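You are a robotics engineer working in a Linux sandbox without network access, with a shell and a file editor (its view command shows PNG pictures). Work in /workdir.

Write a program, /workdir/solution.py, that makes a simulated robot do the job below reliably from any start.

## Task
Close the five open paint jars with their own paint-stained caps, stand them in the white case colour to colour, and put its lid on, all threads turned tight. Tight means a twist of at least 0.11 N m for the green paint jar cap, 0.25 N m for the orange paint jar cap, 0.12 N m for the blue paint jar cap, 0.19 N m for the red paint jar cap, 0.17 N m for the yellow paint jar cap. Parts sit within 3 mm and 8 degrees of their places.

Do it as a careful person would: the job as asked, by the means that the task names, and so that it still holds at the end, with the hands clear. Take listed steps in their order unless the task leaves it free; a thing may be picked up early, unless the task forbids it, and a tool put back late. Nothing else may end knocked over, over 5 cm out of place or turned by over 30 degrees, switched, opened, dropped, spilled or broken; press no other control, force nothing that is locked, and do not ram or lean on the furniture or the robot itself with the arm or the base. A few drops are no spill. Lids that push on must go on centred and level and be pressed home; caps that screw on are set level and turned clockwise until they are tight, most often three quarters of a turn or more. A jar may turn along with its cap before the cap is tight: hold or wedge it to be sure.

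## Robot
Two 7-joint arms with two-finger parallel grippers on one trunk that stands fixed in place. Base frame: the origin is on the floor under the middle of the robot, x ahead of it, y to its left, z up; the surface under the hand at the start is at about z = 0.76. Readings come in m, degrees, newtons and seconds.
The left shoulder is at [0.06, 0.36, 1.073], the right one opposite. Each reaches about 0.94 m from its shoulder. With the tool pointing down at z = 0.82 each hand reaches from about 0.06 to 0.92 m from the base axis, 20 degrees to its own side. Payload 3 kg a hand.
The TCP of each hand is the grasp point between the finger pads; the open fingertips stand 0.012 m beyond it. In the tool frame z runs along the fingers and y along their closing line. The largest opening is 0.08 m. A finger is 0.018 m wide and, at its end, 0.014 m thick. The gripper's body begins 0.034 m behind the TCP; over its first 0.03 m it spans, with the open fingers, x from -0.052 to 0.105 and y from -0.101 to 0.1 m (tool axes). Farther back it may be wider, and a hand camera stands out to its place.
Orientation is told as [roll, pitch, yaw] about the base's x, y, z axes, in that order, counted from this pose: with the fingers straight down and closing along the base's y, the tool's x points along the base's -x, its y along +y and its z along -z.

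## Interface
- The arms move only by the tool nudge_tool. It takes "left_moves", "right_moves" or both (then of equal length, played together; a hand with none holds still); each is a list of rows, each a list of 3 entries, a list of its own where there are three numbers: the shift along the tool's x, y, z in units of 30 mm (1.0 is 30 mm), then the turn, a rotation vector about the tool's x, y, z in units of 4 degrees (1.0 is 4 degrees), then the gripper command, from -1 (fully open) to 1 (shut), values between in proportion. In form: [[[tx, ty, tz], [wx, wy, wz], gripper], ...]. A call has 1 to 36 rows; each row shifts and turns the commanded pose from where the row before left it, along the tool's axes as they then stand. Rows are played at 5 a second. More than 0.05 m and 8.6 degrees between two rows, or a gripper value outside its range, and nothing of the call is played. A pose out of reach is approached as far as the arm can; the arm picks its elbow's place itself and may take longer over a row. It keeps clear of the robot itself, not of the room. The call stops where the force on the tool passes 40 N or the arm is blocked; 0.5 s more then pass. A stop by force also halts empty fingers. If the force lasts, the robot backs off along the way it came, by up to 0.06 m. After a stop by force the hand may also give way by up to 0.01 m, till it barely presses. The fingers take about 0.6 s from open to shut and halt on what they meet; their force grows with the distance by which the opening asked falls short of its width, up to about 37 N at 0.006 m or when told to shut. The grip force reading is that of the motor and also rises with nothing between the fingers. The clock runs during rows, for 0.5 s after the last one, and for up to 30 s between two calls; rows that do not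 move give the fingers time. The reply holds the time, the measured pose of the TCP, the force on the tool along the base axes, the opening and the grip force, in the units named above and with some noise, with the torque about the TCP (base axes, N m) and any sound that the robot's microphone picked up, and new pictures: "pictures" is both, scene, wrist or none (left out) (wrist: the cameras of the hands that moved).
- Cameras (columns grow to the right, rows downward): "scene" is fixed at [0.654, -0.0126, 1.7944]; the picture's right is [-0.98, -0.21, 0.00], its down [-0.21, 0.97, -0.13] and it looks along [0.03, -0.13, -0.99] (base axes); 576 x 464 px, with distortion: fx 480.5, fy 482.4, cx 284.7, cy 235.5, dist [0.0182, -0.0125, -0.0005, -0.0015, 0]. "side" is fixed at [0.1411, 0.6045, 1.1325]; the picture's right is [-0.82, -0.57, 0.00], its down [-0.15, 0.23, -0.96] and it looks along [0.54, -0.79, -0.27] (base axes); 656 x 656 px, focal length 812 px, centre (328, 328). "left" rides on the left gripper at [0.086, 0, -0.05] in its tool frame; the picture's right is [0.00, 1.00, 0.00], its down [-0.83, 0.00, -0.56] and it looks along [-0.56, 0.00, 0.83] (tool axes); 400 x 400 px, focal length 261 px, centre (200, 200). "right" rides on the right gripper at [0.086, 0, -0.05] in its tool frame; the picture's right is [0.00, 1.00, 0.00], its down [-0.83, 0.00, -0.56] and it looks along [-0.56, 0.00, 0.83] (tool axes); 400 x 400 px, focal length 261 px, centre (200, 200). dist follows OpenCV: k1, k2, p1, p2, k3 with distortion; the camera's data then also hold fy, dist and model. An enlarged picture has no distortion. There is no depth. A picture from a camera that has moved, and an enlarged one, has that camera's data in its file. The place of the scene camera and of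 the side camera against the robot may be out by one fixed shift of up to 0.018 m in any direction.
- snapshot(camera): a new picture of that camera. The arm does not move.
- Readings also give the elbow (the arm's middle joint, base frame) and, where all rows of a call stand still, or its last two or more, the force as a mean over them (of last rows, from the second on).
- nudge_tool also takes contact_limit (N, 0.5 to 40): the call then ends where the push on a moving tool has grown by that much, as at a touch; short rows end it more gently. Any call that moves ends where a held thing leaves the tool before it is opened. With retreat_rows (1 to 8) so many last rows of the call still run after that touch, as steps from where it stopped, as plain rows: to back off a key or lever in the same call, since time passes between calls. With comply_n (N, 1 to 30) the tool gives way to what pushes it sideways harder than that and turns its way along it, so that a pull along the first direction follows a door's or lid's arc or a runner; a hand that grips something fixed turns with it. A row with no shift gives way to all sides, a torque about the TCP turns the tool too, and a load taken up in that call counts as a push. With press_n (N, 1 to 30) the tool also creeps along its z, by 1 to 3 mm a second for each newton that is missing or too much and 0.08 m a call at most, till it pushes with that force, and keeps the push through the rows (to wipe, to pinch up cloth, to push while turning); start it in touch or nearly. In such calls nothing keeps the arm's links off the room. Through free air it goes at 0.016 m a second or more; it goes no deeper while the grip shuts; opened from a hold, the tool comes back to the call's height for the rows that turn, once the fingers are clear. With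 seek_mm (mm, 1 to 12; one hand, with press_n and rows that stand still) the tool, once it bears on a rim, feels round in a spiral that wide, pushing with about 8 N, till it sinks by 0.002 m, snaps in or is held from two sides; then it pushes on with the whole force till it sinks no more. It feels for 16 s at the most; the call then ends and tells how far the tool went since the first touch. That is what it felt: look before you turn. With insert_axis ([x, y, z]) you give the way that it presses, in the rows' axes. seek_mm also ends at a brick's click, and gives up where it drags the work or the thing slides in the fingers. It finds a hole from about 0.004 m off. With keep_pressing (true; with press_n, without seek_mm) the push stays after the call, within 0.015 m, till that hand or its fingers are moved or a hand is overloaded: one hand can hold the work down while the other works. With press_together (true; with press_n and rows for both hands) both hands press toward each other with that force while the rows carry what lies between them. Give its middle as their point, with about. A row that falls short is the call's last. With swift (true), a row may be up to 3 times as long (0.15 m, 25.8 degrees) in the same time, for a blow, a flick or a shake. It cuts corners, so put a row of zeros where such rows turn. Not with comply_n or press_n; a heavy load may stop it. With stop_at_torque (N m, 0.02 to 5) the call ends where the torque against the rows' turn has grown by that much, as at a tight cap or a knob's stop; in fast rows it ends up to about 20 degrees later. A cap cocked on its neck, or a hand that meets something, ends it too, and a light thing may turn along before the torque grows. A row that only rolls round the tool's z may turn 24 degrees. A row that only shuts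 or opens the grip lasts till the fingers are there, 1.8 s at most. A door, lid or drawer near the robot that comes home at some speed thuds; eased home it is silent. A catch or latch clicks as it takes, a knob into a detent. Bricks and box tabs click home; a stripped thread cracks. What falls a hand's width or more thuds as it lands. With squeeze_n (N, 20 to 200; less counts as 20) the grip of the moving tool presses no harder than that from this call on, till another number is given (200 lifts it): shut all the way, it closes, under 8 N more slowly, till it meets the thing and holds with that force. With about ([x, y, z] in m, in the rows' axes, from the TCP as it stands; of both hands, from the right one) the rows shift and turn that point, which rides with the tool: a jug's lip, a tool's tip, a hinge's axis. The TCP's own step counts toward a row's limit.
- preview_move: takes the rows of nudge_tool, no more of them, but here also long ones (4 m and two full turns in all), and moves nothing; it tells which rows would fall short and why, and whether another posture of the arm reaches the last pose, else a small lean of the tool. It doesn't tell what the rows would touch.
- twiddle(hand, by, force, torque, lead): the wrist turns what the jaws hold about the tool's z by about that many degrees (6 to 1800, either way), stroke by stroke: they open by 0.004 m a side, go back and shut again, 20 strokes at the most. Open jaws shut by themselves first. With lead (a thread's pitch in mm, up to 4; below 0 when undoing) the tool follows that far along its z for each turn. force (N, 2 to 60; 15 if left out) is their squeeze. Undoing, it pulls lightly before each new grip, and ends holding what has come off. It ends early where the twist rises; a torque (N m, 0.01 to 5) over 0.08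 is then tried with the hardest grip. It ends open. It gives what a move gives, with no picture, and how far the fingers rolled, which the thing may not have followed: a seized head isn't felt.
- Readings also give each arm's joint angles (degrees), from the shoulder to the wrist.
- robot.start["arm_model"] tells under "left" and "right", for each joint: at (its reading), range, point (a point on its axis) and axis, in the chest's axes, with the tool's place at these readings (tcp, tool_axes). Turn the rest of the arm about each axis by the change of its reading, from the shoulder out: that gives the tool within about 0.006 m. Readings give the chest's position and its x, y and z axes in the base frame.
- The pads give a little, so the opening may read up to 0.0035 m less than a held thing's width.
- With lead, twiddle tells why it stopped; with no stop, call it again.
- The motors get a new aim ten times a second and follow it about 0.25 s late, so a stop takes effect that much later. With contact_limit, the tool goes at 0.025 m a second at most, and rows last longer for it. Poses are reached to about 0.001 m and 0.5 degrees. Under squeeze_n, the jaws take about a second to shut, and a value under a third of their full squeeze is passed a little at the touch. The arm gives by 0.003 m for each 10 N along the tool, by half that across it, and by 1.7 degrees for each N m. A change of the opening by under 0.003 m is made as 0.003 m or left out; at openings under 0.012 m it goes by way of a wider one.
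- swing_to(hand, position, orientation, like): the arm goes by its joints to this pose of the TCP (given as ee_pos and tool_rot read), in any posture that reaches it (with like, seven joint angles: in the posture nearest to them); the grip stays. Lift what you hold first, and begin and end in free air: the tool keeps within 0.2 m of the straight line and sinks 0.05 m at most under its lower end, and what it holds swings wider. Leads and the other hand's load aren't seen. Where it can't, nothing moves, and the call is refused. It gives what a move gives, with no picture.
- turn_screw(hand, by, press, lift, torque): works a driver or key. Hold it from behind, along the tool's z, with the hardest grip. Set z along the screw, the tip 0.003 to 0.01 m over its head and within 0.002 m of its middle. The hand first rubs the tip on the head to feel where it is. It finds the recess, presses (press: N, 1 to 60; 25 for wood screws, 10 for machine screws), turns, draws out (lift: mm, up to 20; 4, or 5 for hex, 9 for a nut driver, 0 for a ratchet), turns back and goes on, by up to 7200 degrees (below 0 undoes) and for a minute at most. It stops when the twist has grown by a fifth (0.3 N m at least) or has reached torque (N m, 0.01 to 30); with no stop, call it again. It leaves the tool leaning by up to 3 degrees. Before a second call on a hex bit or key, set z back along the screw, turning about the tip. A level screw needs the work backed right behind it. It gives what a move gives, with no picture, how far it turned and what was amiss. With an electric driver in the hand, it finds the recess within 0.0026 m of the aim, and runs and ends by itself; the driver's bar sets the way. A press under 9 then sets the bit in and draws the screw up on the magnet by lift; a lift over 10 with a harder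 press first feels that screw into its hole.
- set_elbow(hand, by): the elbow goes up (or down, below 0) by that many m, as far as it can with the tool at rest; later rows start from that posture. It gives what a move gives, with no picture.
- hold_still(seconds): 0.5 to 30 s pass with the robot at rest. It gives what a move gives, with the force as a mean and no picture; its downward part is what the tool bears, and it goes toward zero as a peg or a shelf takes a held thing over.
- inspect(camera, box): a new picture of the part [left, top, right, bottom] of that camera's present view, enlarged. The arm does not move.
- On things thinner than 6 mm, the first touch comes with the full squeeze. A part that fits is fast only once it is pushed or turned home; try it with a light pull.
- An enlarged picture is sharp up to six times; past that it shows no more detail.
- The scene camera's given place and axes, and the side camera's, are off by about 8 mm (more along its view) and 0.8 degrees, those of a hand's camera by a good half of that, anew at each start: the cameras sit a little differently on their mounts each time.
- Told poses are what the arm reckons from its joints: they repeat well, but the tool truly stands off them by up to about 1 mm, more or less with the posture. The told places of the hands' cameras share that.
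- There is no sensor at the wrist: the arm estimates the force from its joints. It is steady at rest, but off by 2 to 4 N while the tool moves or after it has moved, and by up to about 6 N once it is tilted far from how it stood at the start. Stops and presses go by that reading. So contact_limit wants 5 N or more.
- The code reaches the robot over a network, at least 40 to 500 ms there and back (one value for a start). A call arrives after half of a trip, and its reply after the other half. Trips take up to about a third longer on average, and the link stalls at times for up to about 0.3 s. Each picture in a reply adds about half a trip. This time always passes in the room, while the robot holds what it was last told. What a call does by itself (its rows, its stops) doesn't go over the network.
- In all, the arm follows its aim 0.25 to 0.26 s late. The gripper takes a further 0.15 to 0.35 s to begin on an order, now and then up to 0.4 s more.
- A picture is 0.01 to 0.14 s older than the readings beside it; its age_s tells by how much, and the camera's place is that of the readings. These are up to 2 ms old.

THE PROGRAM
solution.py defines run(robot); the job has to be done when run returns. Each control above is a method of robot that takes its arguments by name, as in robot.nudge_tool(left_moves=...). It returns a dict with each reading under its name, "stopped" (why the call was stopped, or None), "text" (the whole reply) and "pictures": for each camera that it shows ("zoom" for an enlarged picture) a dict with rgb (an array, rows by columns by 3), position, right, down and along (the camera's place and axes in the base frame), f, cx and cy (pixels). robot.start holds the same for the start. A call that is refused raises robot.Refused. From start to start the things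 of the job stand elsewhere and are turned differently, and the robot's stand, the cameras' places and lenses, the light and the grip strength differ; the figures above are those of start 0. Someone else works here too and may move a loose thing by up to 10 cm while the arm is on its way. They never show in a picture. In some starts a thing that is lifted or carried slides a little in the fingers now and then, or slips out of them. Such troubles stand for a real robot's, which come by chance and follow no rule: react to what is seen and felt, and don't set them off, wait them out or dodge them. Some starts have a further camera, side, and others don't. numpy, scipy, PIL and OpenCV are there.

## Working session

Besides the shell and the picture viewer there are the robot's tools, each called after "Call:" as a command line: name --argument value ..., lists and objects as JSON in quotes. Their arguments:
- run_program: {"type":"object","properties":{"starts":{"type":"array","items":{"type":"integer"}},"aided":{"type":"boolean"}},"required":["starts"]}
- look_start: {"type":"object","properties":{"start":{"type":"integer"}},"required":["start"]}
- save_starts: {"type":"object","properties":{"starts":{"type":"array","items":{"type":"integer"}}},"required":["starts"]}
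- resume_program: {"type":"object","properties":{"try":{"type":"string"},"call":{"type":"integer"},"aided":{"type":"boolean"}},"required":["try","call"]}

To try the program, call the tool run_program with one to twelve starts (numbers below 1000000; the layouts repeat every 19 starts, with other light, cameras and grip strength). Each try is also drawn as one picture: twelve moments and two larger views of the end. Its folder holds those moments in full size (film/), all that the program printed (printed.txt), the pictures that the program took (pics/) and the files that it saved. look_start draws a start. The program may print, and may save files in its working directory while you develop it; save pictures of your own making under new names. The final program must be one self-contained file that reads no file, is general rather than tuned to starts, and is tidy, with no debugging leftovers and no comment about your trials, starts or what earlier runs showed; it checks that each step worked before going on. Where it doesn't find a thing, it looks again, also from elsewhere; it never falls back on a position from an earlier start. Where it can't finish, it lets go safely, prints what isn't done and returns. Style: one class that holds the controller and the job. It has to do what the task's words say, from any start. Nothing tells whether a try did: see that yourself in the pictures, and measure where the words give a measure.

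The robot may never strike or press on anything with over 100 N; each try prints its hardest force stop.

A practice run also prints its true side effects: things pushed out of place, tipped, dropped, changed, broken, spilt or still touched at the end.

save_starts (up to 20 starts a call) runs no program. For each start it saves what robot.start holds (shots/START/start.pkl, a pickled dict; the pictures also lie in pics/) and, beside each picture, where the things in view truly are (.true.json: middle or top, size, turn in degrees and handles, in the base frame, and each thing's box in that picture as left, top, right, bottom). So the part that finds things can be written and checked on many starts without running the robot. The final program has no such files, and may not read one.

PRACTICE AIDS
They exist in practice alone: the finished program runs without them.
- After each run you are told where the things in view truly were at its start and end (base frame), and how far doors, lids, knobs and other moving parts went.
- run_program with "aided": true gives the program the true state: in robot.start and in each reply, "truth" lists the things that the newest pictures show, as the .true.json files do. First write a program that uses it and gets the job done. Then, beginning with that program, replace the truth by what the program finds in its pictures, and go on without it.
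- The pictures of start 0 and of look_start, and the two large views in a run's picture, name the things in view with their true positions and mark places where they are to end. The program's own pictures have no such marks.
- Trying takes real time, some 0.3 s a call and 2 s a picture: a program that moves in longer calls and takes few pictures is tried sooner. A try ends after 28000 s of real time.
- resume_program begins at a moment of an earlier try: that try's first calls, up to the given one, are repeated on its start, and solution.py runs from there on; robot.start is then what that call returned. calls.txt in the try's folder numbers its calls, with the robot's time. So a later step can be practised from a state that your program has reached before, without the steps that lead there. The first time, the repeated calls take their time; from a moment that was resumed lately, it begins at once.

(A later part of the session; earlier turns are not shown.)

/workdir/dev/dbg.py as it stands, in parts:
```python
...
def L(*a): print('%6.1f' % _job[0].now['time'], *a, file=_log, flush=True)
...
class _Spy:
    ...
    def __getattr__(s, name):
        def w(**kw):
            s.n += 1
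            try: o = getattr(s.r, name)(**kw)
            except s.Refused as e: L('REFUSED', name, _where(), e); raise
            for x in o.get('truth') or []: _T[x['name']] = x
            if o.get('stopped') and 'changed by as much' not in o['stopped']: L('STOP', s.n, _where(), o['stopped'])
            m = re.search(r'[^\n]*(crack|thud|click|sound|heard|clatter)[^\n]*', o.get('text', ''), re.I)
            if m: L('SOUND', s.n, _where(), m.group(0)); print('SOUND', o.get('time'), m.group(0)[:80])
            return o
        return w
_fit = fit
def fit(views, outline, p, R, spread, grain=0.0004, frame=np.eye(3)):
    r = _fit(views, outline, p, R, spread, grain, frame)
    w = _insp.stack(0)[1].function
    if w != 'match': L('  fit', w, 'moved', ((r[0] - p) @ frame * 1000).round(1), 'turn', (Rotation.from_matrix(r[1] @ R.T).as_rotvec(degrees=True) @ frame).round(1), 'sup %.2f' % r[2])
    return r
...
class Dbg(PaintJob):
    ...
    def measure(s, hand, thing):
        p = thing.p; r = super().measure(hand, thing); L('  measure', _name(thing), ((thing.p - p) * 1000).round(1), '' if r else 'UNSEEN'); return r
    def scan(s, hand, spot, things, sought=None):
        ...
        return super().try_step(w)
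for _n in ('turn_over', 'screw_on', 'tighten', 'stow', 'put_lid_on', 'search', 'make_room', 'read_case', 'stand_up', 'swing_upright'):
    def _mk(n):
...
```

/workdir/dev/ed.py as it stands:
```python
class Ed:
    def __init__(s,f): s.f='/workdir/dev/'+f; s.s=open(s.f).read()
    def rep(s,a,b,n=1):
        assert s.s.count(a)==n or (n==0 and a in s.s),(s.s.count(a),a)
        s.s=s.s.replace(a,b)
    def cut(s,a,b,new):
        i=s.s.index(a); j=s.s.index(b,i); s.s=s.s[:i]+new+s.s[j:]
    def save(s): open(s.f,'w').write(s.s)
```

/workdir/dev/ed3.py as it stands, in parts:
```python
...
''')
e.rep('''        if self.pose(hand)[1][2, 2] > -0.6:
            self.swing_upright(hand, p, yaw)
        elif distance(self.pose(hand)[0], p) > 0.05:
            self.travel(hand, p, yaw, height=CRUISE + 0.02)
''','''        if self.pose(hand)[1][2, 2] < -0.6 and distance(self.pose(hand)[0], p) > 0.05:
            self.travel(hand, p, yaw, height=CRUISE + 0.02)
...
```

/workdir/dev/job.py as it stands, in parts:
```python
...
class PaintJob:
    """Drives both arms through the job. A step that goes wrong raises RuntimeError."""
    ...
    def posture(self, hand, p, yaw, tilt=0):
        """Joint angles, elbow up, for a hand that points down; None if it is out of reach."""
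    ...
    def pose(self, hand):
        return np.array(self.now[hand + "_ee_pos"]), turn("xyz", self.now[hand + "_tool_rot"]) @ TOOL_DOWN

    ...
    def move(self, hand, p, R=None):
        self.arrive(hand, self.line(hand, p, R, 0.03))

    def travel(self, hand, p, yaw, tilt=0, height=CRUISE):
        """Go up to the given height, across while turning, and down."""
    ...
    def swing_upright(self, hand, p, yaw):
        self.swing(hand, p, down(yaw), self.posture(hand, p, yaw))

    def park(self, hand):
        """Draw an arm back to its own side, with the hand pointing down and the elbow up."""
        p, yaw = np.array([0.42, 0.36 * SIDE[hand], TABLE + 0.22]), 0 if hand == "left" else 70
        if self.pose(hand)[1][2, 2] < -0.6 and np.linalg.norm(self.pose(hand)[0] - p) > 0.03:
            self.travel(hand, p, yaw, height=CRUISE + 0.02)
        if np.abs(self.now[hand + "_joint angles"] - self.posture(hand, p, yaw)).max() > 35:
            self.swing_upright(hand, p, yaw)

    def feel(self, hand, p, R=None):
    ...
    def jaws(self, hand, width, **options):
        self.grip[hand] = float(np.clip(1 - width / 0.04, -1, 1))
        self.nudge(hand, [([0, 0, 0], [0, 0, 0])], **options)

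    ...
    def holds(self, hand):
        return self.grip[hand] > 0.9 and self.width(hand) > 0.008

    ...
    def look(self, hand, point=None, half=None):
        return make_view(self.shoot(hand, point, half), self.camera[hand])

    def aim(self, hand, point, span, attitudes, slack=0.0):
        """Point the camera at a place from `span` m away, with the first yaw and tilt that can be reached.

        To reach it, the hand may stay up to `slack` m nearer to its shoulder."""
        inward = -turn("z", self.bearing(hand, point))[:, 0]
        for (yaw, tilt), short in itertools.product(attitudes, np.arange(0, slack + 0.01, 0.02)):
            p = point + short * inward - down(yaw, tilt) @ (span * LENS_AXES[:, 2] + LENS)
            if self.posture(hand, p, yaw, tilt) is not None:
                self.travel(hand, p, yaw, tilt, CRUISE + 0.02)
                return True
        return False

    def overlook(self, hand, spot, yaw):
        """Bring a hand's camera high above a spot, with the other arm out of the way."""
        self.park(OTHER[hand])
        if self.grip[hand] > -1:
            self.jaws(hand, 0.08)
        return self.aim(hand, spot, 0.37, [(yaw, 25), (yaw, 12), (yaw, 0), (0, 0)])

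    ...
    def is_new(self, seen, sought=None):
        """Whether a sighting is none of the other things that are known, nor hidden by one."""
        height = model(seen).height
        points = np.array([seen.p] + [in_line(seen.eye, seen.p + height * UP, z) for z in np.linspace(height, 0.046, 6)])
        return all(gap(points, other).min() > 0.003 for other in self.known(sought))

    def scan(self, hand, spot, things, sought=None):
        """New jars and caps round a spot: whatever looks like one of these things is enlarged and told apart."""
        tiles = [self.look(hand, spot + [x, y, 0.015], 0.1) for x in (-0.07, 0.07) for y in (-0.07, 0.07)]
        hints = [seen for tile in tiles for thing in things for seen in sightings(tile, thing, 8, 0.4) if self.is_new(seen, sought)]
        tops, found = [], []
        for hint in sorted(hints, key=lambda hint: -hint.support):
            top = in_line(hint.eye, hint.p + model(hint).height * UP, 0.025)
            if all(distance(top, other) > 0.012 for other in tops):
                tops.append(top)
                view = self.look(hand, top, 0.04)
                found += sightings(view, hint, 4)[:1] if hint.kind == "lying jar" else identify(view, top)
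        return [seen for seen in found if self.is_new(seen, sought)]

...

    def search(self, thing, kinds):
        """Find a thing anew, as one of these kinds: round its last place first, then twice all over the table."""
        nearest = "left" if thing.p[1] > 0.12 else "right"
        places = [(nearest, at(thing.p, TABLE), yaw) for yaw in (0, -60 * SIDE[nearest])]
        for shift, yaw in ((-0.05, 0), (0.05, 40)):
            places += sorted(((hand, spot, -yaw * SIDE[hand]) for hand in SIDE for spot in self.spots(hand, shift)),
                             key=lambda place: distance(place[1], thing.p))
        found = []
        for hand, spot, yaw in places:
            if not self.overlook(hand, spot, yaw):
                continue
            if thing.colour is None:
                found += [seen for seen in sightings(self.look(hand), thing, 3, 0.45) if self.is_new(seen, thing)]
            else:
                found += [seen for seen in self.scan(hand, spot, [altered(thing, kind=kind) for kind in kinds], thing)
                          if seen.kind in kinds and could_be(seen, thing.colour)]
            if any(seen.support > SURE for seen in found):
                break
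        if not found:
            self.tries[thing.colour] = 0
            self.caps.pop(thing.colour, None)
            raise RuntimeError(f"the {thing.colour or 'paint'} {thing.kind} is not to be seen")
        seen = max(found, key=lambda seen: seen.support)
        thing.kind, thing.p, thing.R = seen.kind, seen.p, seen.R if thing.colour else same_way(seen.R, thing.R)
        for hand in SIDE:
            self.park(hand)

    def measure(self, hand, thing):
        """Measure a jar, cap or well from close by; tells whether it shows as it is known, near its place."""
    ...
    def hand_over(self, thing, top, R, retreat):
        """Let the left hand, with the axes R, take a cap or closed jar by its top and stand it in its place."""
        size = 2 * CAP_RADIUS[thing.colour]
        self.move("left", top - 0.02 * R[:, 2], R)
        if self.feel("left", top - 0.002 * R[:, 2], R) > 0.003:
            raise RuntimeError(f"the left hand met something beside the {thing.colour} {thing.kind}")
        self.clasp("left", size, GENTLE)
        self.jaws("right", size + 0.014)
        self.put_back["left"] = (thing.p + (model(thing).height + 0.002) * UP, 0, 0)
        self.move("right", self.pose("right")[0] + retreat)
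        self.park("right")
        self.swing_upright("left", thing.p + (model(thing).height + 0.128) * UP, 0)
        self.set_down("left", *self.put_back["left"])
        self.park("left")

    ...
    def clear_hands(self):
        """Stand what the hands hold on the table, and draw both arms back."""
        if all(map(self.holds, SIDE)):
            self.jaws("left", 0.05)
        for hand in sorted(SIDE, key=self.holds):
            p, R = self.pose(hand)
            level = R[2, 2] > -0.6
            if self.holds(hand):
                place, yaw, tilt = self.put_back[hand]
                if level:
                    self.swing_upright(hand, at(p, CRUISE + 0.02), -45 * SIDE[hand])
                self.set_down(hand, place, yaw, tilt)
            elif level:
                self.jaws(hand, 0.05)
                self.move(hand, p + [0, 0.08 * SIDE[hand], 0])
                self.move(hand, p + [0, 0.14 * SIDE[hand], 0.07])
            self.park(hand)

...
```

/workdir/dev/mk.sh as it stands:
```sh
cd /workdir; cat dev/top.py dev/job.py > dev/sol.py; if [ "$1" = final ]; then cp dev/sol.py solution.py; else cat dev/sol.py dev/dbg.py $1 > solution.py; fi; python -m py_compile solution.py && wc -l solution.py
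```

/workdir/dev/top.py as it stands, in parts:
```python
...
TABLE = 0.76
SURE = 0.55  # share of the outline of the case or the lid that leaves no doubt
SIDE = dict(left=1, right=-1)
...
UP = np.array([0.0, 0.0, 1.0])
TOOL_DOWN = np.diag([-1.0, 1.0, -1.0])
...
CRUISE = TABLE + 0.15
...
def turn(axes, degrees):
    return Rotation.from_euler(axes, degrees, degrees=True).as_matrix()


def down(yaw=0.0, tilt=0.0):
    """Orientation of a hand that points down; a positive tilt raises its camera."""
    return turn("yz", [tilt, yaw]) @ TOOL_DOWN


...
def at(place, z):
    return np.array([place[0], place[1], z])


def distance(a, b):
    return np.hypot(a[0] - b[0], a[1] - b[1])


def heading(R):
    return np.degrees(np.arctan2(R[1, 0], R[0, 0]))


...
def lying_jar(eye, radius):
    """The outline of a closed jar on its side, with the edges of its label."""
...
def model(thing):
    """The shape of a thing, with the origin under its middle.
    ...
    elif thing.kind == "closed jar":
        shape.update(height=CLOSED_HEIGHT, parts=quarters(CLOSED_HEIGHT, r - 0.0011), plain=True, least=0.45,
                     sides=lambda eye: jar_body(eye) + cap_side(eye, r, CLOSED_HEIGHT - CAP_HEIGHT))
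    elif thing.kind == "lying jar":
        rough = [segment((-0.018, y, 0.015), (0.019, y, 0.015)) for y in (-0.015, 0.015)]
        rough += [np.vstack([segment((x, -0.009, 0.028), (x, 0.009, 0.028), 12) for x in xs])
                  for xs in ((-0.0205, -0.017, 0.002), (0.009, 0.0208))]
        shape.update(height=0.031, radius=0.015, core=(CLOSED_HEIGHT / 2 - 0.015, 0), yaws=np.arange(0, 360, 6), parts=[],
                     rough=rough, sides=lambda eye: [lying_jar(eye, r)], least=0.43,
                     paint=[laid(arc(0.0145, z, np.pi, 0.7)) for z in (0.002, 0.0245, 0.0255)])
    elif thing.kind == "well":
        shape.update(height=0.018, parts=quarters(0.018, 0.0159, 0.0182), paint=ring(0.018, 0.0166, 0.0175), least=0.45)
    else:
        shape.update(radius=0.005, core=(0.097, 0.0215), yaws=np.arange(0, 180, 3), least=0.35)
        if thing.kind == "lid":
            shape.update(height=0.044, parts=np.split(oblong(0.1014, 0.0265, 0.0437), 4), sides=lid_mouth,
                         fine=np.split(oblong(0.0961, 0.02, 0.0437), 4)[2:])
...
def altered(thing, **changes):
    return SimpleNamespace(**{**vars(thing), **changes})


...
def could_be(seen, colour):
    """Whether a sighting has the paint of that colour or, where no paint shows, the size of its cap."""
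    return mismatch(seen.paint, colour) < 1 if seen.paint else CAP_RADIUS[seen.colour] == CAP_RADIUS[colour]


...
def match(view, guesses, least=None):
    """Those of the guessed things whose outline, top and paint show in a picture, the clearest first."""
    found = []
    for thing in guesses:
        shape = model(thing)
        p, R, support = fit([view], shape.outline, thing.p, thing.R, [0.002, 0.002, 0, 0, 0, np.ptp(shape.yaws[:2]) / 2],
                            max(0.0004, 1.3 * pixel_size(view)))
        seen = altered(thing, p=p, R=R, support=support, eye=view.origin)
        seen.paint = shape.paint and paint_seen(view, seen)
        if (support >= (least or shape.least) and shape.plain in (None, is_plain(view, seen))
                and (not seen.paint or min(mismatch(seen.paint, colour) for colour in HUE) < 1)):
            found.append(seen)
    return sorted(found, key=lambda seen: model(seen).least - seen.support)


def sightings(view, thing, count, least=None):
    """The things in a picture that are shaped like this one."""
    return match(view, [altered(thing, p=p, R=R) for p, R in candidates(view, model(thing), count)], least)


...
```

View /workdir/dev/v.png

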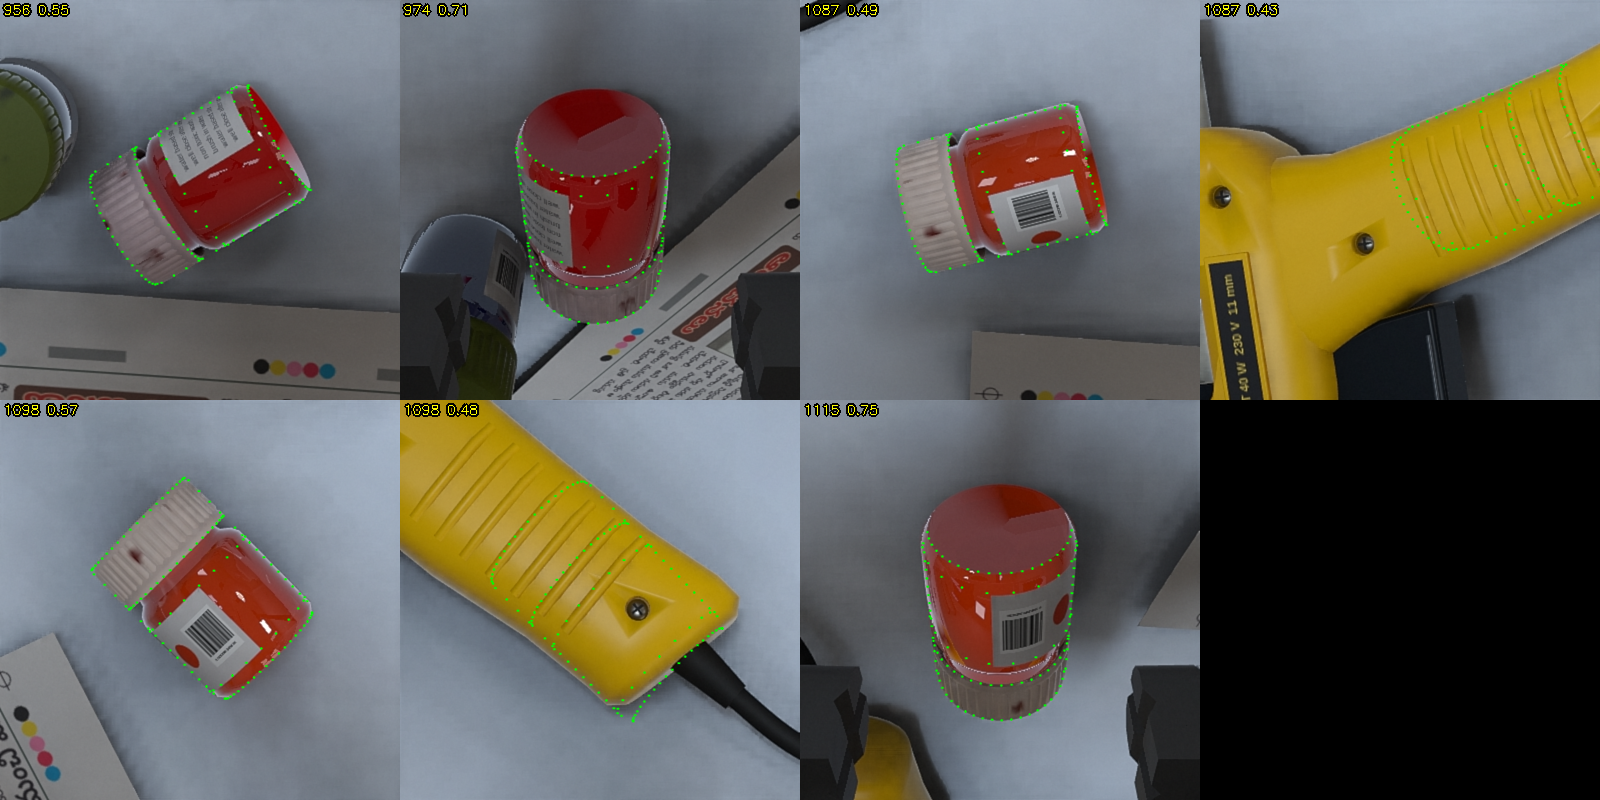

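```bash
cd /workdir/dev && cat > ed6.py <<'E'
from ed import Ed
e=Ed('top.py')
e.rep("sides=lambda eye: [lying_jar(eye, r)], least=0.43,","sides=lambda eye: [lying_jar(eye, r)],")
e.save()
e=Ed('job.py')
e.rep('''        if self.pose(hand)[1][2, 2] < -0.6 and np.linalg.norm(self.pose(hand)[0] - p) > 0.03:
            self.travel(hand, p, yaw, height=CRUISE + 0.02)
        if np.abs(self.now[hand + "_joint angles"] - self.posture(hand, p, yaw)).max() > 35:
            self.swing_upright(hand, p, yaw)
''','''        if self.pose(hand)[1][2, 2] > -0.6:
            self.swing_upright(hand, p, yaw)
        elif np.linalg.norm(self.pose(hand)[0] - p) > 0.05:
            self.travel(hand, p, yaw, height=CRUISE + 0.02)
''')
e.rep("with the hand pointing down and the elbow up.","with the hand pointing down.")
e.rep('''                self.travel(hand, p, yaw, tilt, CRUISE + 0.02)
                return True
''','''                self.travel(hand, p, yaw, tilt, CRUISE + 0.02)
                if abs(self.now[hand + "_joint angles"][2]) > 30:  # over many moves the elbow drifts to one side
                    self.now = self.robot.set_elbow(hand=hand, by=0.1)
                return True
''')
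e.rep("sightings(view, hint, 4)[:1] if","sightings(view, hint, 4, 0.4)[:1] if")
e.cut('''        found = []
        for hand, spot, yaw in places:''','''        if not found:
            self.tries''','''        found = []
        for hand, spot, yaw in places:
            if self.overlook(hand, spot, yaw):
                found += self.pick_out(hand, spot, yaw, thing, kinds)
            if any(seen.colour or seen.support > SURE for seen in found):
                break
''')
e.rep('''    def search(self''','''    def pick_out(self, hand, spot, yaw, thing, kinds):
        """Sightings of a thing from above a spot; a jar or cap counts only if it holds up from close by."""
        if thing.colour is None:
            return [seen for seen in sightings(self.look(hand), thing, 3, 0.45) if self.is_new(seen, thing)]
        found = self.scan(hand, spot, [altered(thing, kind=kind) for kind in kinds], thing)
        for seen in sorted(found, key=lambda seen: -seen.support):
            if seen.kind in kinds and could_be(seen, thing.colour):
                seen.colour = thing.colour
                yaws = heading(seen.R) + np.array([0, 180, -180]) if seen.kind == "lying jar" else [yaw, 0]
                if self.aim(hand, seen.p, 0.2, [(way, 5) for way in yaws], 0.04) and self.measure(hand, seen):
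                    return [seen]
        return []

    def search(self''')
e.rep('''        self.put_back["left"] = (thing.p + (model(thing).height + 0.002) * UP, 0, 0)
''','''        place, yaw = thing.p + (model(thing).height + 0.002) * UP, heading(turn("x", 90) @ R @ TOOL_DOWN)
        self.put_back["left"] = (place, yaw, 0)
''')
e.rep('''self.swing_upright("left", thing.p + (model(thing).height + 0.128) * UP, 0)''','''self.swing_upright("left", place + 0.126 * UP, yaw)''')
e.rep('''        if all(map(self.holds, SIDE)):
''','''        for hand in filter(self.holds, SIDE):
            self.jaws(hand, 0)
        if all(map(self.holds, SIDE)):
''')
e.save()
e=Ed('dbg.py')
e.rep("            for x in o.get('truth')","            if name == 'set_elbow': L('ELBOW', _job[0].now[kw['hand'] + '_joint angles'], o[kw['hand'] + '_joint angles'], np.subtract(o[kw['hand'] + '_ee_pos'], _job[0].now[kw['hand'] + '_ee_pos']), o.get('stopped'), o['text'][:90].replace(chr(10), ' '))\n            for x in o.get('truth')")
e.rep("    if w != 'match': L(","    if w == 'match' and _insp.stack(0)[3].function == 'measure': _sup.append(round(r[2], 2))\n    if w not in ('match', 'read_case'): L(")
e.rep("_fit = fit\n","_fit = fit; _sup = []\n")
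e.rep("p = thing.p; r = super().measure(hand, thing);","p = thing.p; _sup.clear(); r = super().measure(hand, thing);")
e.rep("'' if r else 'UNSEEN')","_sup, '' if r else 'UNSEEN')")
e.rep(", 'stand_up', 'swing_upright')",", 'stand_up')")
e.save()
E
python ed6.py && cat > tip.py <<'E'

# ---- practice harness: tips closed jars out of the fingers early in their carry
_tipped = set()
def _travel(s, hand, p, yaw, tilt=0, height=CRUISE):
    fs = [f.function for f in _insp.stack(0)[1:5] if f.function != 'w']
    if fs[:2] == ['hover', 'stow'] and s.holds(hand) and s.handled[-1].colour not in _tipped:
        _tipped.add(s.handled[-1].colour)
        rng = np.random.default_rng(int(abs(s.robot.start['left_ee_pos'][0]) * 1e4) + len(_tipped))
        a, R = s.pose(hand); way = at(p - a, 0) / distance(p, a)
        axis = turn('z', rng.uniform(0, 360))[:, 0]
        s.move(hand, at(a, TABLE + 0.115))
        s.move(hand, at(a + way * rng.uniform(0, 0.025), TABLE + 0.11), Rotation.from_rotvec(axis * rng.uniform(18, 32), degrees=True).as_matrix() @ R)
        L('HARNESS slip', s.handled[-1].colour, s.pose(hand)[0])
        for g in (-0.3, 1.0):
            s.now = s.robot.nudge_tool(**{hand + '_moves': [[[0, 0, 0], [0, 0, 0], g]]})
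        s.move(hand, s.pose(hand)[0], R)
        raise RuntimeError('harness drop')
    PaintJob.travel(s, hand, p, yaw, tilt, height)
Dbg.travel = _travel
E
sh mk.sh dev/tip.py
```

```text
1469 solution.py
```

Call:
run_program --starts '[115,116,117,118,120,123]' --aided true

```text
start 115: the program ran to its end; ended at 1764 s after 1041 calls; force stops 0; side effects: none; picture: runs/026_start115/film.png
truly, at the start (base frame, m): paint case middle [0.456, -0.066, 0.769], turned -90.0 degrees; red paint jar middle [0.565, -0.036, 0.779], turned -90.0 degrees; orange paint jar middle [0.565, -0.172, 0.779], turned -90.0 degrees; yellow paint jar middle [0.565, 0.032, 0.779], turned -90.0 degrees; green paint jar middle [0.565, 0.1, 0.779], turned -90.0 degrees; blue paint jar middle [0.567, -0.097, 0.779], turned -89.0 degrees; paint case lid middle [0.469, 0.17, 0.782], turned -93.0 degrees; red paint jar cap middle [0.758, -0.302, 0.766], turned -90.0 degrees; orange paint jar cap middle [0.784, -0.252, 0.766], turned -90.0 degrees; yellow paint jar cap middle [0.758, -0.235, 0.766], turned -90.0 degrees; green paint jar cap middle [0.788, -0.283, 0.766], turned -90.0 degrees; blue paint jar cap middle [0.819, -0.252, 0.766], turned -89.0 degrees; wooden plaque middle [0.63, 0.345, 0.766], turned -86.0 degrees; mixing cup middle [0.76, 0.29, 0.776], turned -90.0 degrees; sponge middle [0.51, 0.34, 0.776]; mixing cup middle [0.755, 0.365, 0.776], turned -90.0 degrees
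truly, at the end (base frame, m): paint case middle [0.454, -0.064, 0.769], turned -89.0 degrees; red paint jar middle [0.453, 0.012, 0.783], turned 151.0 degrees; orange paint jar middle [0.452, -0.025, 0.783], turned 10.0 degrees; yellow paint jar middle [0.454, -0.064, 0.783], turned 37.0 degrees; green paint jar middle [0.454, -0.103, 0.783], turned 139.0 degrees; blue paint jar middle [0.454, -0.14, 0.783], turned 50.0 degrees; paint case lid middle [0.454, -0.065, 0.788], turned -89.0 degrees; red paint jar cap middle [0.453, 0.012, 0.799], turned 19.0 degrees; orange paint jar cap middle [0.452, -0.025, 0.799], turned -40.0 degrees; yellow paint jar cap middle [0.454, -0.064, 0.799], turned -33.0 degrees; green paint jar cap middle [0.454, -0.103, 0.799], turned 16.0 degrees; blue paint jar cap middle [0.454, -0.14, 0.799], turned -34.0 degrees; sponge middle [0.51, 0.34, 0.776]; glue gun middle [0.617, -0.317, 0.782], turned 7.0 degrees; glue gun trigger middle [0.601, -0.333, 0.78], slid to -0.0 (shut 0.0, open 0.014); sanding block middle [0.515, 0.52, 0.775], turned -96.0 degrees
truly, parts that move: glue gun trigger slides from 0 (shut) to 14 (open) mm: -0 at the start, -0 to -0 on the way, -0 at the end; rear axle turns from 0 (shut) to 360 (open) degrees: 0 at the start, 0 to 0 on the way, 0 at the end; glue gun stand turns from 0 (shut) to 80 (open) degrees: 0 at the start, 0 to 0 on the way, 0 at the end; steel box lid turns from 0 (shut) to 105 (open) degrees: -0 at the start, -0 to -0 on the way, -0 at the end
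845 s: harness drop
947 s: the right hand was stopped: stopped in row 4 (right hand): the held thing left the tool; the commanded pose is now the measured one
1072 s: harness drop
1119 s: the fingers met something beside the orange lying jar
1266 s: the orange lying jar is not to be seen
1290 s: harness drop
1378 s: harness drop
1512 s: harness drop
1592 s: the fingers met something beside the orange lying jar
Done: the jars are closed tight, in the case and under the lid.

start 116: the program ran to its end; ended at 1644 s after 930 calls; force stops 0; side effects: none; picture: runs/026_start116/film.png
truly, at the start (base frame, m): paint case middle [0.464, -0.064, 0.769], turned -83.0 degrees; red paint jar middle [0.565, -0.036, 0.779], turned -90.0 degrees; orange paint jar middle [0.565, -0.172, 0.779], turned -90.0 degrees; yellow paint jar middle [0.565, 0.032, 0.779], turned -90.0 degrees; green paint jar middle [0.565, 0.1, 0.779], turned -90.0 degrees; blue paint jar middle [0.573, -0.091, 0.779], turned -91.0 degrees; paint case lid middle [0.486, 0.161, 0.782], turned -103.0 degrees; red paint jar cap middle [0.758, -0.302, 0.766], turned -90.0 degrees; orange paint jar cap middle [0.784, -0.252, 0.766], turned -90.0 degrees; yellow paint jar cap middle [0.758, -0.235, 0.766], turned -90.0 degrees; green paint jar cap middle [0.788, -0.283, 0.766], turned -90.0 degrees; blue paint jar cap middle [0.82, -0.255, 0.766], turned -91.0 degrees; glue gun stand middle [0.68, -0.335, 0.79], turned to 0.0 degrees (shut 0.0, open 80.0); glue gun trigger middle [0.601, -0.332, 0.78], slid to -0.0 (shut 0.0, open 0.014); glue gun middle [0.616, -0.316, 0.782], turned 7.0 degrees; clay saucer middle [0.701, -0.356, 0.767], turned -90.0 degrees
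truly, at the end (base frame, m): paint case middle [0.47, -0.058, 0.769], turned -83.0 degrees; red paint jar middle [0.459, 0.017, 0.783], turned 22.0 degrees; orange paint jar middle [0.465, -0.021, 0.783], turned 23.0 degrees; yellow paint jar middle [0.47, -0.058, 0.783], turned 45.0 degrees; green paint jar middle [0.474, -0.096, 0.783], turned 148.0 degrees; blue paint jar middle [0.48, -0.134, 0.783], turned -8.0 degrees; paint case lid middle [0.47, -0.058, 0.788], turned -82.0 degrees; red paint jar cap middle [0.459, 0.017, 0.799], turned -109.0 degrees; orange paint jar cap middle [0.465, -0.021, 0.799], turned -120.0 degrees; yellow paint jar cap middle [0.47, -0.058, 0.799], turned -25.0 degrees; green paint jar cap middle [0.474, -0.096, 0.799], turned 20.0 degrees; blue paint jar cap middle [0.48, -0.134, 0.799], turned -68.0 degrees; sponge middle [0.51, 0.34, 0.776]; glue gun middle [0.616, -0.316, 0.782], turned 7.0 degrees; glue gun trigger middle [0.601, -0.332, 0.78], slid to -0.0 (shut 0.0, open 0.014); sanding block middle [0.515, 0.52, 0.775], turned -96.0 degrees
truly, parts that move: glue gun stand turns from 0 (shut) to 80 (open) degrees: 0 at the start, 0 to 0 on the way, 0 at the end; glue gun trigger slides from 0 (shut) to 14 (open) mm: -0 at the start, -0 to -0 on the way, -0 at the end; rear axle turns from 0 (shut) to 360 (open) degrees: 0 at the start, 0 to 0 on the way, 0 at the end; steel box lid turns from 0 (shut) to 105 (open) degrees: -0 at the start, -0 to -0 on the way, -0 at the end
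829 s: harness drop
875 s: the fingers met something beside the red lying jar
912 s: the fingers met something beside the red lying jar
955 s: the fingers met something beside the red lying jar
999 s: harness drop
1079 s: harness drop
1208 s: harness drop
1352 s: harness drop
1485 s: the fingers met something beside the red lying jar
Done: the jars are closed tight, in the case and under the lid.

start 117: the program ran to its end; ended at 2419 s after 1518 calls; force stops 8, the hardest at 48 N; side effects: none; picture: runs/026_start117/film.png
truly, at the start (base frame, m): paint case middle [0.47, -0.033, 0.769], turned -83.0 degrees; red paint jar middle [0.565, 0.014, 0.779], turned -90.0 degrees; orange paint jar middle [0.565, -0.122, 0.779], turned -90.0 degrees; yellow paint jar middle [0.565, 0.082, 0.779], turned -90.0 degrees; green paint jar middle [0.565, 0.15, 0.779], turned -90.0 degrees; blue paint jar middle [0.567, -0.074, 0.779], turned -84.0 degrees; paint case lid middle [0.46, 0.206, 0.782], turned -61.0 degrees; red paint jar cap middle [0.758, -0.252, 0.766], turned -90.0 degrees; orange paint jar cap middle [0.784, -0.202, 0.766], turned -90.0 degrees; yellow paint jar cap middle [0.758, -0.185, 0.766], turned -90.0 degrees; green paint jar cap middle [0.788, -0.233, 0.766], turned -90.0 degrees; blue paint jar cap middle [0.833, -0.206, 0.766], turned -84.0 degrees; glue gun trigger middle [0.601, -0.282, 0.78], slid to -0.0 (shut 0.0, open 0.014); glue gun middle [0.616, -0.266, 0.782], turned 7.0 degrees; glue gun stand middle [0.68, -0.285, 0.79], turned to 0.0 degrees (shut 0.0, open 80.0); clay saucer middle [0.701, -0.306, 0.767], turned -90.0 degrees
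truly, at the end (base frame, m): paint case middle [0.467, -0.034, 0.769], turned -84.0 degrees; red paint jar middle [0.458, 0.043, 0.783], turned 157.0 degrees; orange paint jar middle [0.52, -0.089, 0.775], turned 22.0 degrees; yellow paint jar middle [0.58, 0.083, 0.783], turned 49.0 degrees; green paint jar middle [0.472, -0.072, 0.783], turned -23.0 degrees; blue paint jar middle [0.474, -0.109, 0.783], turned 134.0 degrees; paint case lid middle [0.46, 0.206, 0.782], turned -61.0 degrees; red paint jar cap middle [0.458, 0.043, 0.799], turned 25.0 degrees; orange paint jar cap middle [0.514, -0.074, 0.775], turned -158.0 degrees; yellow paint jar cap middle [0.588, 0.089, 0.796], turned -27.0 degrees; green paint jar cap middle [0.472, -0.072, 0.799], turned -147.0 degrees; blue paint jar cap middle [0.474, -0.109, 0.799], turned -39.0 degrees; sponge middle [0.51, 0.39, 0.776]; glue gun middle [0.616, -0.266, 0.782], turned 7.0 degrees; rear axle middle [0.558, -0.477, 0.772], turned to 0.0 degrees (shut 0.0, open 360.0); glue gun trigger middle [0.601, -0.282, 0.78], slid to -0.0 (shut 0.0, open 0.014)
truly, parts that move: glue gun trigger slides from 0 (shut) to 14 (open) mm: -0 at the start, -0 to -0 on the way, -0 at the end; glue gun stand turns from 0 (shut) to 80 (open) degrees: 0 at the start, 0 to 0 on the way, 0 at the end; rear axle turns from 0 (shut) to 360 (open) degrees: 0 at the start, 0 to 0 on the way, 0 at the end; steel box lid turns from 0 (shut) to 105 (open) degrees: -0 at the start, -0 to -0 on the way, -0 at the end
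s not where it was
912 s: the red lying jar is not where it was
SOUND 948.0 heard: thud
951 s: harness drop
1002 s: the fingers met something beside the orange lying jar
1043 s: the fingers met something beside the orange lying jar
1077 s: the fingers met something beside the orange lying jar
1117 s: harness drop
1288 s: the yellow closed jar is not to be seen
1308 s: harness drop
1397 s: harness drop
1545 s: the red lying jar is not where it was
1581 s: the red lying jar is not where it was
1615 s: the red lying jar is not where it was
1649 s: the red lying jar is not where it was
1689 s: the right hand was stopped: stopped in row 1 (right hand): the force on the tool passed its limit at 48 N (the readings are from after the stop); the commanded pose is now the measured one
1733 s: the right hand was stopped: stopped in row 1 (right hand): the force on the tool passed its limit at 44 N (the readings are from after the stop); the commanded pose is now the measured one
1770 s: the right hand was stopped: stopped in row 1 (right hand): the force on the tool passed its limit at 46 N (the readings are from after the stop); the commanded pose is now the measured one
1805 s: the right hand was stopped: stopped in row 1 (right hand): the force on the tool passed its limit at 46 N (the readings are from after the stop); the commanded pose is now the measured one
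1843 s: the right hand did not reach its place
1998 s: the yellow closed jar is not to be seen
2011 s: the red lying jar is not where it was
2118 s: the right hand was stopped: stopped in row 1 (right hand): the force on the tool passed its limit at 45 N (the readings are from after the stop); the commanded pose is now the measured one
2153 s: the right hand was stopped: stopped in row 1 (right hand): the force on the tool passed its limit at 47 N (the readings are from after the stop); the commanded pose is now the measured one
2191 s: the right hand was stopped: stopped in row 1 (right hand): the force on the tool passed its limit at 43 N (the readings are from after the stop); the commanded pose is now the measured one
2226 s: the right hand was stopped: stopped in row 1 (right hand): the force on the tool passed its limit at 46 N (the readings are from after the stop); the commanded pose is now the measured one
2262 s: the right hand did not reach its place
2412 s: the yellow closed jar is not to be seen
Not done: the orange jar is not in the case; the yellow jar is not in the case; the lid is not on.

start 118: the program ran to its end; ended at 1529 s after 798 calls; force stops 0; side effects: none; picture: runs/026_start118/film.png
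truly, at the start (base frame, m): paint case middle [0.553, -0.158, 0.769], turned 85.0 degrees; red paint jar middle [0.665, -0.086, 0.779], turned -90.0 degrees; orange paint jar middle [0.665, -0.222, 0.779], turned -90.0 degrees; yellow paint jar middle [0.665, -0.018, 0.779], turned -90.0 degrees; green paint jar middle [0.665, 0.05, 0.779], turned -90.0 degrees; blue paint jar middle [0.665, -0.154, 0.779], turned -90.0 degrees; paint case lid middle [0.57, 0.113, 0.782], turned -112.0 degrees; red paint jar cap middle [0.858, -0.352, 0.766], turned -90.0 degrees; orange paint jar cap middle [0.884, -0.302, 0.766], turned -90.0 degrees; yellow paint jar cap middle [0.858, -0.285, 0.766], turned -90.0 degrees; green paint jar cap middle [0.888, -0.333, 0.766], turned -90.0 degrees; blue paint jar cap middle [0.915, -0.314, 0.766], turned -90.0 degrees; glue gun trigger middle [0.701, -0.382, 0.78], slid to -0.0 (shut 0.0, open 0.014); glue gun middle [0.716, -0.366, 0.782], turned 7.0 degrees; glue gun stand middle [0.78, -0.385, 0.79], turned to 0.0 degrees (shut 0.0, open 80.0); sponge middle [0.61, 0.29, 0.776]
truly, at the end (base frame, m): paint case middle [0.553, -0.158, 0.769], turned 85.0 degrees; red paint jar middle [0.548, -0.232, 0.783], turned -121.0 degrees; orange paint jar middle [0.551, -0.196, 0.783], turned 61.0 degrees; yellow paint jar middle [0.552, -0.157, 0.783], turned 66.0 degrees; green paint jar middle [0.557, -0.12, 0.783], turned -79.0 degrees; blue paint jar middle [0.56, -0.082, 0.783], turned 90.0 degrees; paint case lid middle [0.554, -0.158, 0.788], turned -95.0 degrees; red paint jar cap middle [0.548, -0.232, 0.799], turned -158.0 degrees; orange paint jar cap middle [0.551, -0.196, 0.799], turned -35.0 degrees; yellow paint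 jar cap middle [0.552, -0.157, 0.799], turned -12.0 degrees; green paint jar cap middle [0.557, -0.12, 0.799], turned -105.0 degrees; blue paint jar cap middle [0.56, -0.082, 0.799], turned 29.0 degrees; sponge middle [0.61, 0.29, 0.776]; sanding block middle [0.615, 0.47, 0.775], turned -96.0 degrees; glue gun middle [0.716, -0.366, 0.782], turned 7.0 degrees; glue gun trigger middle [0.701, -0.382, 0.78], slid to -0.0 (shut 0.0, open 0.014)
truly, parts that move: glue gun trigger slides from 0 (shut) to 14 (open) mm: -0 at the start, -0 to -0 on the way, -0 at the end; glue gun stand turns from 0 (shut) to 80 (open) degrees: 0 at the start, 0 to 0 on the way, 0 at the end; steel box lid turns from 0 (shut) to 105 (open) degrees: -0 at the start, -0 to -0 on the way, -0 at the end; rear axle turns from 0 (shut) to 360 (open) degrees: 0 at the start, 0 to 0 on the way, 0 at the end
907 s: harness drop
997 s: harness drop
1139 s: harness drop
1227 s: harness drop
1315 s: harness drop
Done: the jars are closed tight, in the case and under the lid.

start 120: the program ran to its end; ended at 1264 s after 760 calls; force stops 0; side effects: none; picture: runs/026_start120/film.png
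truly, at the start (base frame, m): paint case middle [0.503, -0.165, 0.769], turned -70.0 degrees; red paint jar middle [0.615, -0.136, 0.779], turned -90.0 degrees; orange paint jar middle [0.615, -0.272, 0.779], turned -90.0 degrees; yellow paint jar middle [0.615, -0.068, 0.779], turned -90.0 degrees; green paint jar middle [0.615, 0.0, 0.779], turned -90.0 degrees; blue paint jar middle [0.615, -0.204, 0.779], turned -90.0 degrees; paint case lid middle [0.551, 0.06, 0.782], turned -87.0 degrees; red paint jar cap middle [0.808, -0.402, 0.766], turned -90.0 degrees; orange paint jar cap middle [0.834, -0.352, 0.766], turned -90.0 degrees; yellow paint jar cap middle [0.808, -0.335, 0.766], turned -90.0 degrees; green paint jar cap middle [0.838, -0.383, 0.766], turned -90.0 degrees; blue paint jar cap middle [0.865, -0.364, 0.766], turned -90.0 degrees; glue gun trigger middle [0.651, -0.432, 0.78], slid to -0.0 (shut 0.0, open 0.014); glue gun middle [0.667, -0.416, 0.782], turned 7.0 degrees; glue gun stand middle [0.73, -0.435, 0.79], turned to 0.0 degrees (shut 0.0, open 80.0); toy wheel middle [0.734, -0.238, 0.763], turned -90.0 degrees
truly, at the end (base frame, m): paint case middle [0.503, -0.164, 0.769], turned -70.0 degrees; red paint jar middle [0.478, -0.092, 0.783], turned 47.0 degrees; orange paint jar middle [0.491, -0.128, 0.783], turned 158.0 degrees; yellow paint jar middle [0.503, -0.163, 0.783], turned 77.0 degrees; green paint jar middle [0.517, -0.199, 0.783], turned 142.0 degrees; blue paint jar middle [0.53, -0.236, 0.783], turned 90.0 degrees; paint case lid middle [0.504, -0.164, 0.788], turned -70.0 degrees; red paint jar cap middle [0.478, -0.092, 0.799], turned -100.0 degrees; orange paint jar cap middle [0.491, -0.128, 0.799], turned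 58.0 degrees; yellow paint jar cap middle [0.503, -0.163, 0.799], turned -45.0 degrees; green paint jar cap middle [0.517, -0.199, 0.799], turned 115.0 degrees; blue paint jar cap middle [0.53, -0.236, 0.799], turned -3.0 degrees; sanding block middle [0.565, 0.42, 0.775], turned -96.0 degrees; sponge middle [0.56, 0.24, 0.776]; glue gun trigger middle [0.651, -0.432, 0.78], slid to -0.0 (shut 0.0, open 0.014); glue gun middle [0.667, -0.416, 0.782], turned 7.0 degrees
truly, parts that move: glue gun trigger slides from 0 (shut) to 14 (open) mm: -0 at the start, -0 to -0 on the way, -0 at the end; glue gun stand turns from 0 (shut) to 80 (open) degrees: 0 at the start, 0 to 0 on the way, 0 at the end; rear axle turns from 0 (shut) to 360 (open) degrees: 0 at the start, 0 to 0 on the way, 0 at the end; steel box lid turns from 0 (shut) to 105 (open) degrees: -0 at the start, -0 to -0 on the way, -0 at the end
780 s: harness drop
923 s: harness drop
999 s: harness drop
1078 s: harness drop
1156 s: harness drop
Done: the jars are closed tight, in the case and under the lid.

start 123: the program ran to its end; ended at 1746 s after 941 calls; force stops 0; side effects: none; picture: runs/026_start123/film.png
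truly, at the start (base frame, m): paint case middle [0.573, -0.211, 0.769], turned -111.0 degrees; red paint jar middle [0.665, -0.136, 0.779], turned -90.0 degrees; orange paint jar middle [0.665, -0.272, 0.779], turned -90.0 degrees; yellow paint jar middle [0.665, -0.068, 0.779], turned -90.0 degrees; green paint jar middle [0.665, 0.0, 0.779], turned -90.0 degrees; blue paint jar middle [0.666, -0.207, 0.779], turned -87.0 degrees; paint case lid middle [0.554, 0.012, 0.782], turned -90.0 degrees; red paint jar cap middle [0.858, -0.402, 0.766], turned -90.0 degrees; orange paint jar cap middle [0.884, -0.352, 0.766], turned -90.0 degrees; yellow paint jar cap middle [0.858, -0.335, 0.766], turned -90.0 degrees; green paint jar cap middle [0.888, -0.383, 0.766], turned -90.0 degrees; blue paint jar cap middle [0.924, -0.352, 0.766], turned -87.0 degrees; sponge middle [0.61, 0.24, 0.776]; glue gun trigger middle [0.701, -0.432, 0.78], slid to -0.0 (shut 0.0, open 0.014); glue gun middle [0.717, -0.416, 0.782], turned 7.0 degrees; wooden plaque middle [0.73, 0.245, 0.766], turned -86.0 degrees
truly, at the end (base frame, m): paint case middle [0.574, -0.212, 0.769], turned -111.0 degrees; red paint jar middle [0.601, -0.142, 0.783], turned 32.0 degrees; orange paint jar middle [0.588, -0.176, 0.783], turned -40.0 degrees; yellow paint jar middle [0.574, -0.213, 0.783], turned 43.0 degrees; green paint jar middle [0.561, -0.248, 0.783], turned 37.0 degrees; blue paint jar middle [0.548, -0.285, 0.783], turned 34.0 degrees; paint case lid middle [0.471, -0.127, 0.782], turned -116.0 degrees; red paint jar cap middle [0.601, -0.142, 0.799], turned -25.0 degrees; orange paint jar cap middle [0.588, -0.176, 0.799], turned -139.0 degrees; yellow paint jar cap middle [0.574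, -0.213, 0.799], turned -40.0 degrees; green paint jar cap middle [0.561, -0.248, 0.799], turned -7.0 degrees; blue paint jar cap middle [0.548, -0.285, 0.799], turned -35.0 degrees; sanding block middle [0.615, 0.42, 0.775], turned -96.0 degrees; sponge middle [0.61, 0.24, 0.776]; glue gun trigger middle [0.701, -0.432, 0.78], slid to -0.0 (shut 0.0, open 0.014); glue gun middle [0.717, -0.416, 0.782], turned 7.0 degrees
truly, parts that move: glue gun trigger slides from 0 (shut) to 14 (open) mm: -0 at the start, -0 to -0 on the way, -0 at the end; glue gun stand turns from 0 (shut) to 80 (open) degrees: 0 at the start, 0 to 0 on the way, 0 at the end; steel box lid turns from 0 (shut) to 105 (open) degrees: -0 at the start, -0 to -0 on the way, -0 at the end; rear axle turns from 0 (shut) to 360 (open) degrees: 0 at the start, 0 to 0 on the way, 0 at the end
896 s: harness drop
984 s: harness drop
1125 s: harness drop
1217 s: harness drop
1304 s: harness drop
1408 s: the left hand was stopped: stopped in row 11 (left hand): the held thing left the tool; the commanded pose is now the measured one
1417 s: the left hand has lost its part
1512 s: the lid did not go onto the case
1615 s: the lid did not go onto the case
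1713 s: the lid did not go onto the case
Not done: the lid is not on.
```

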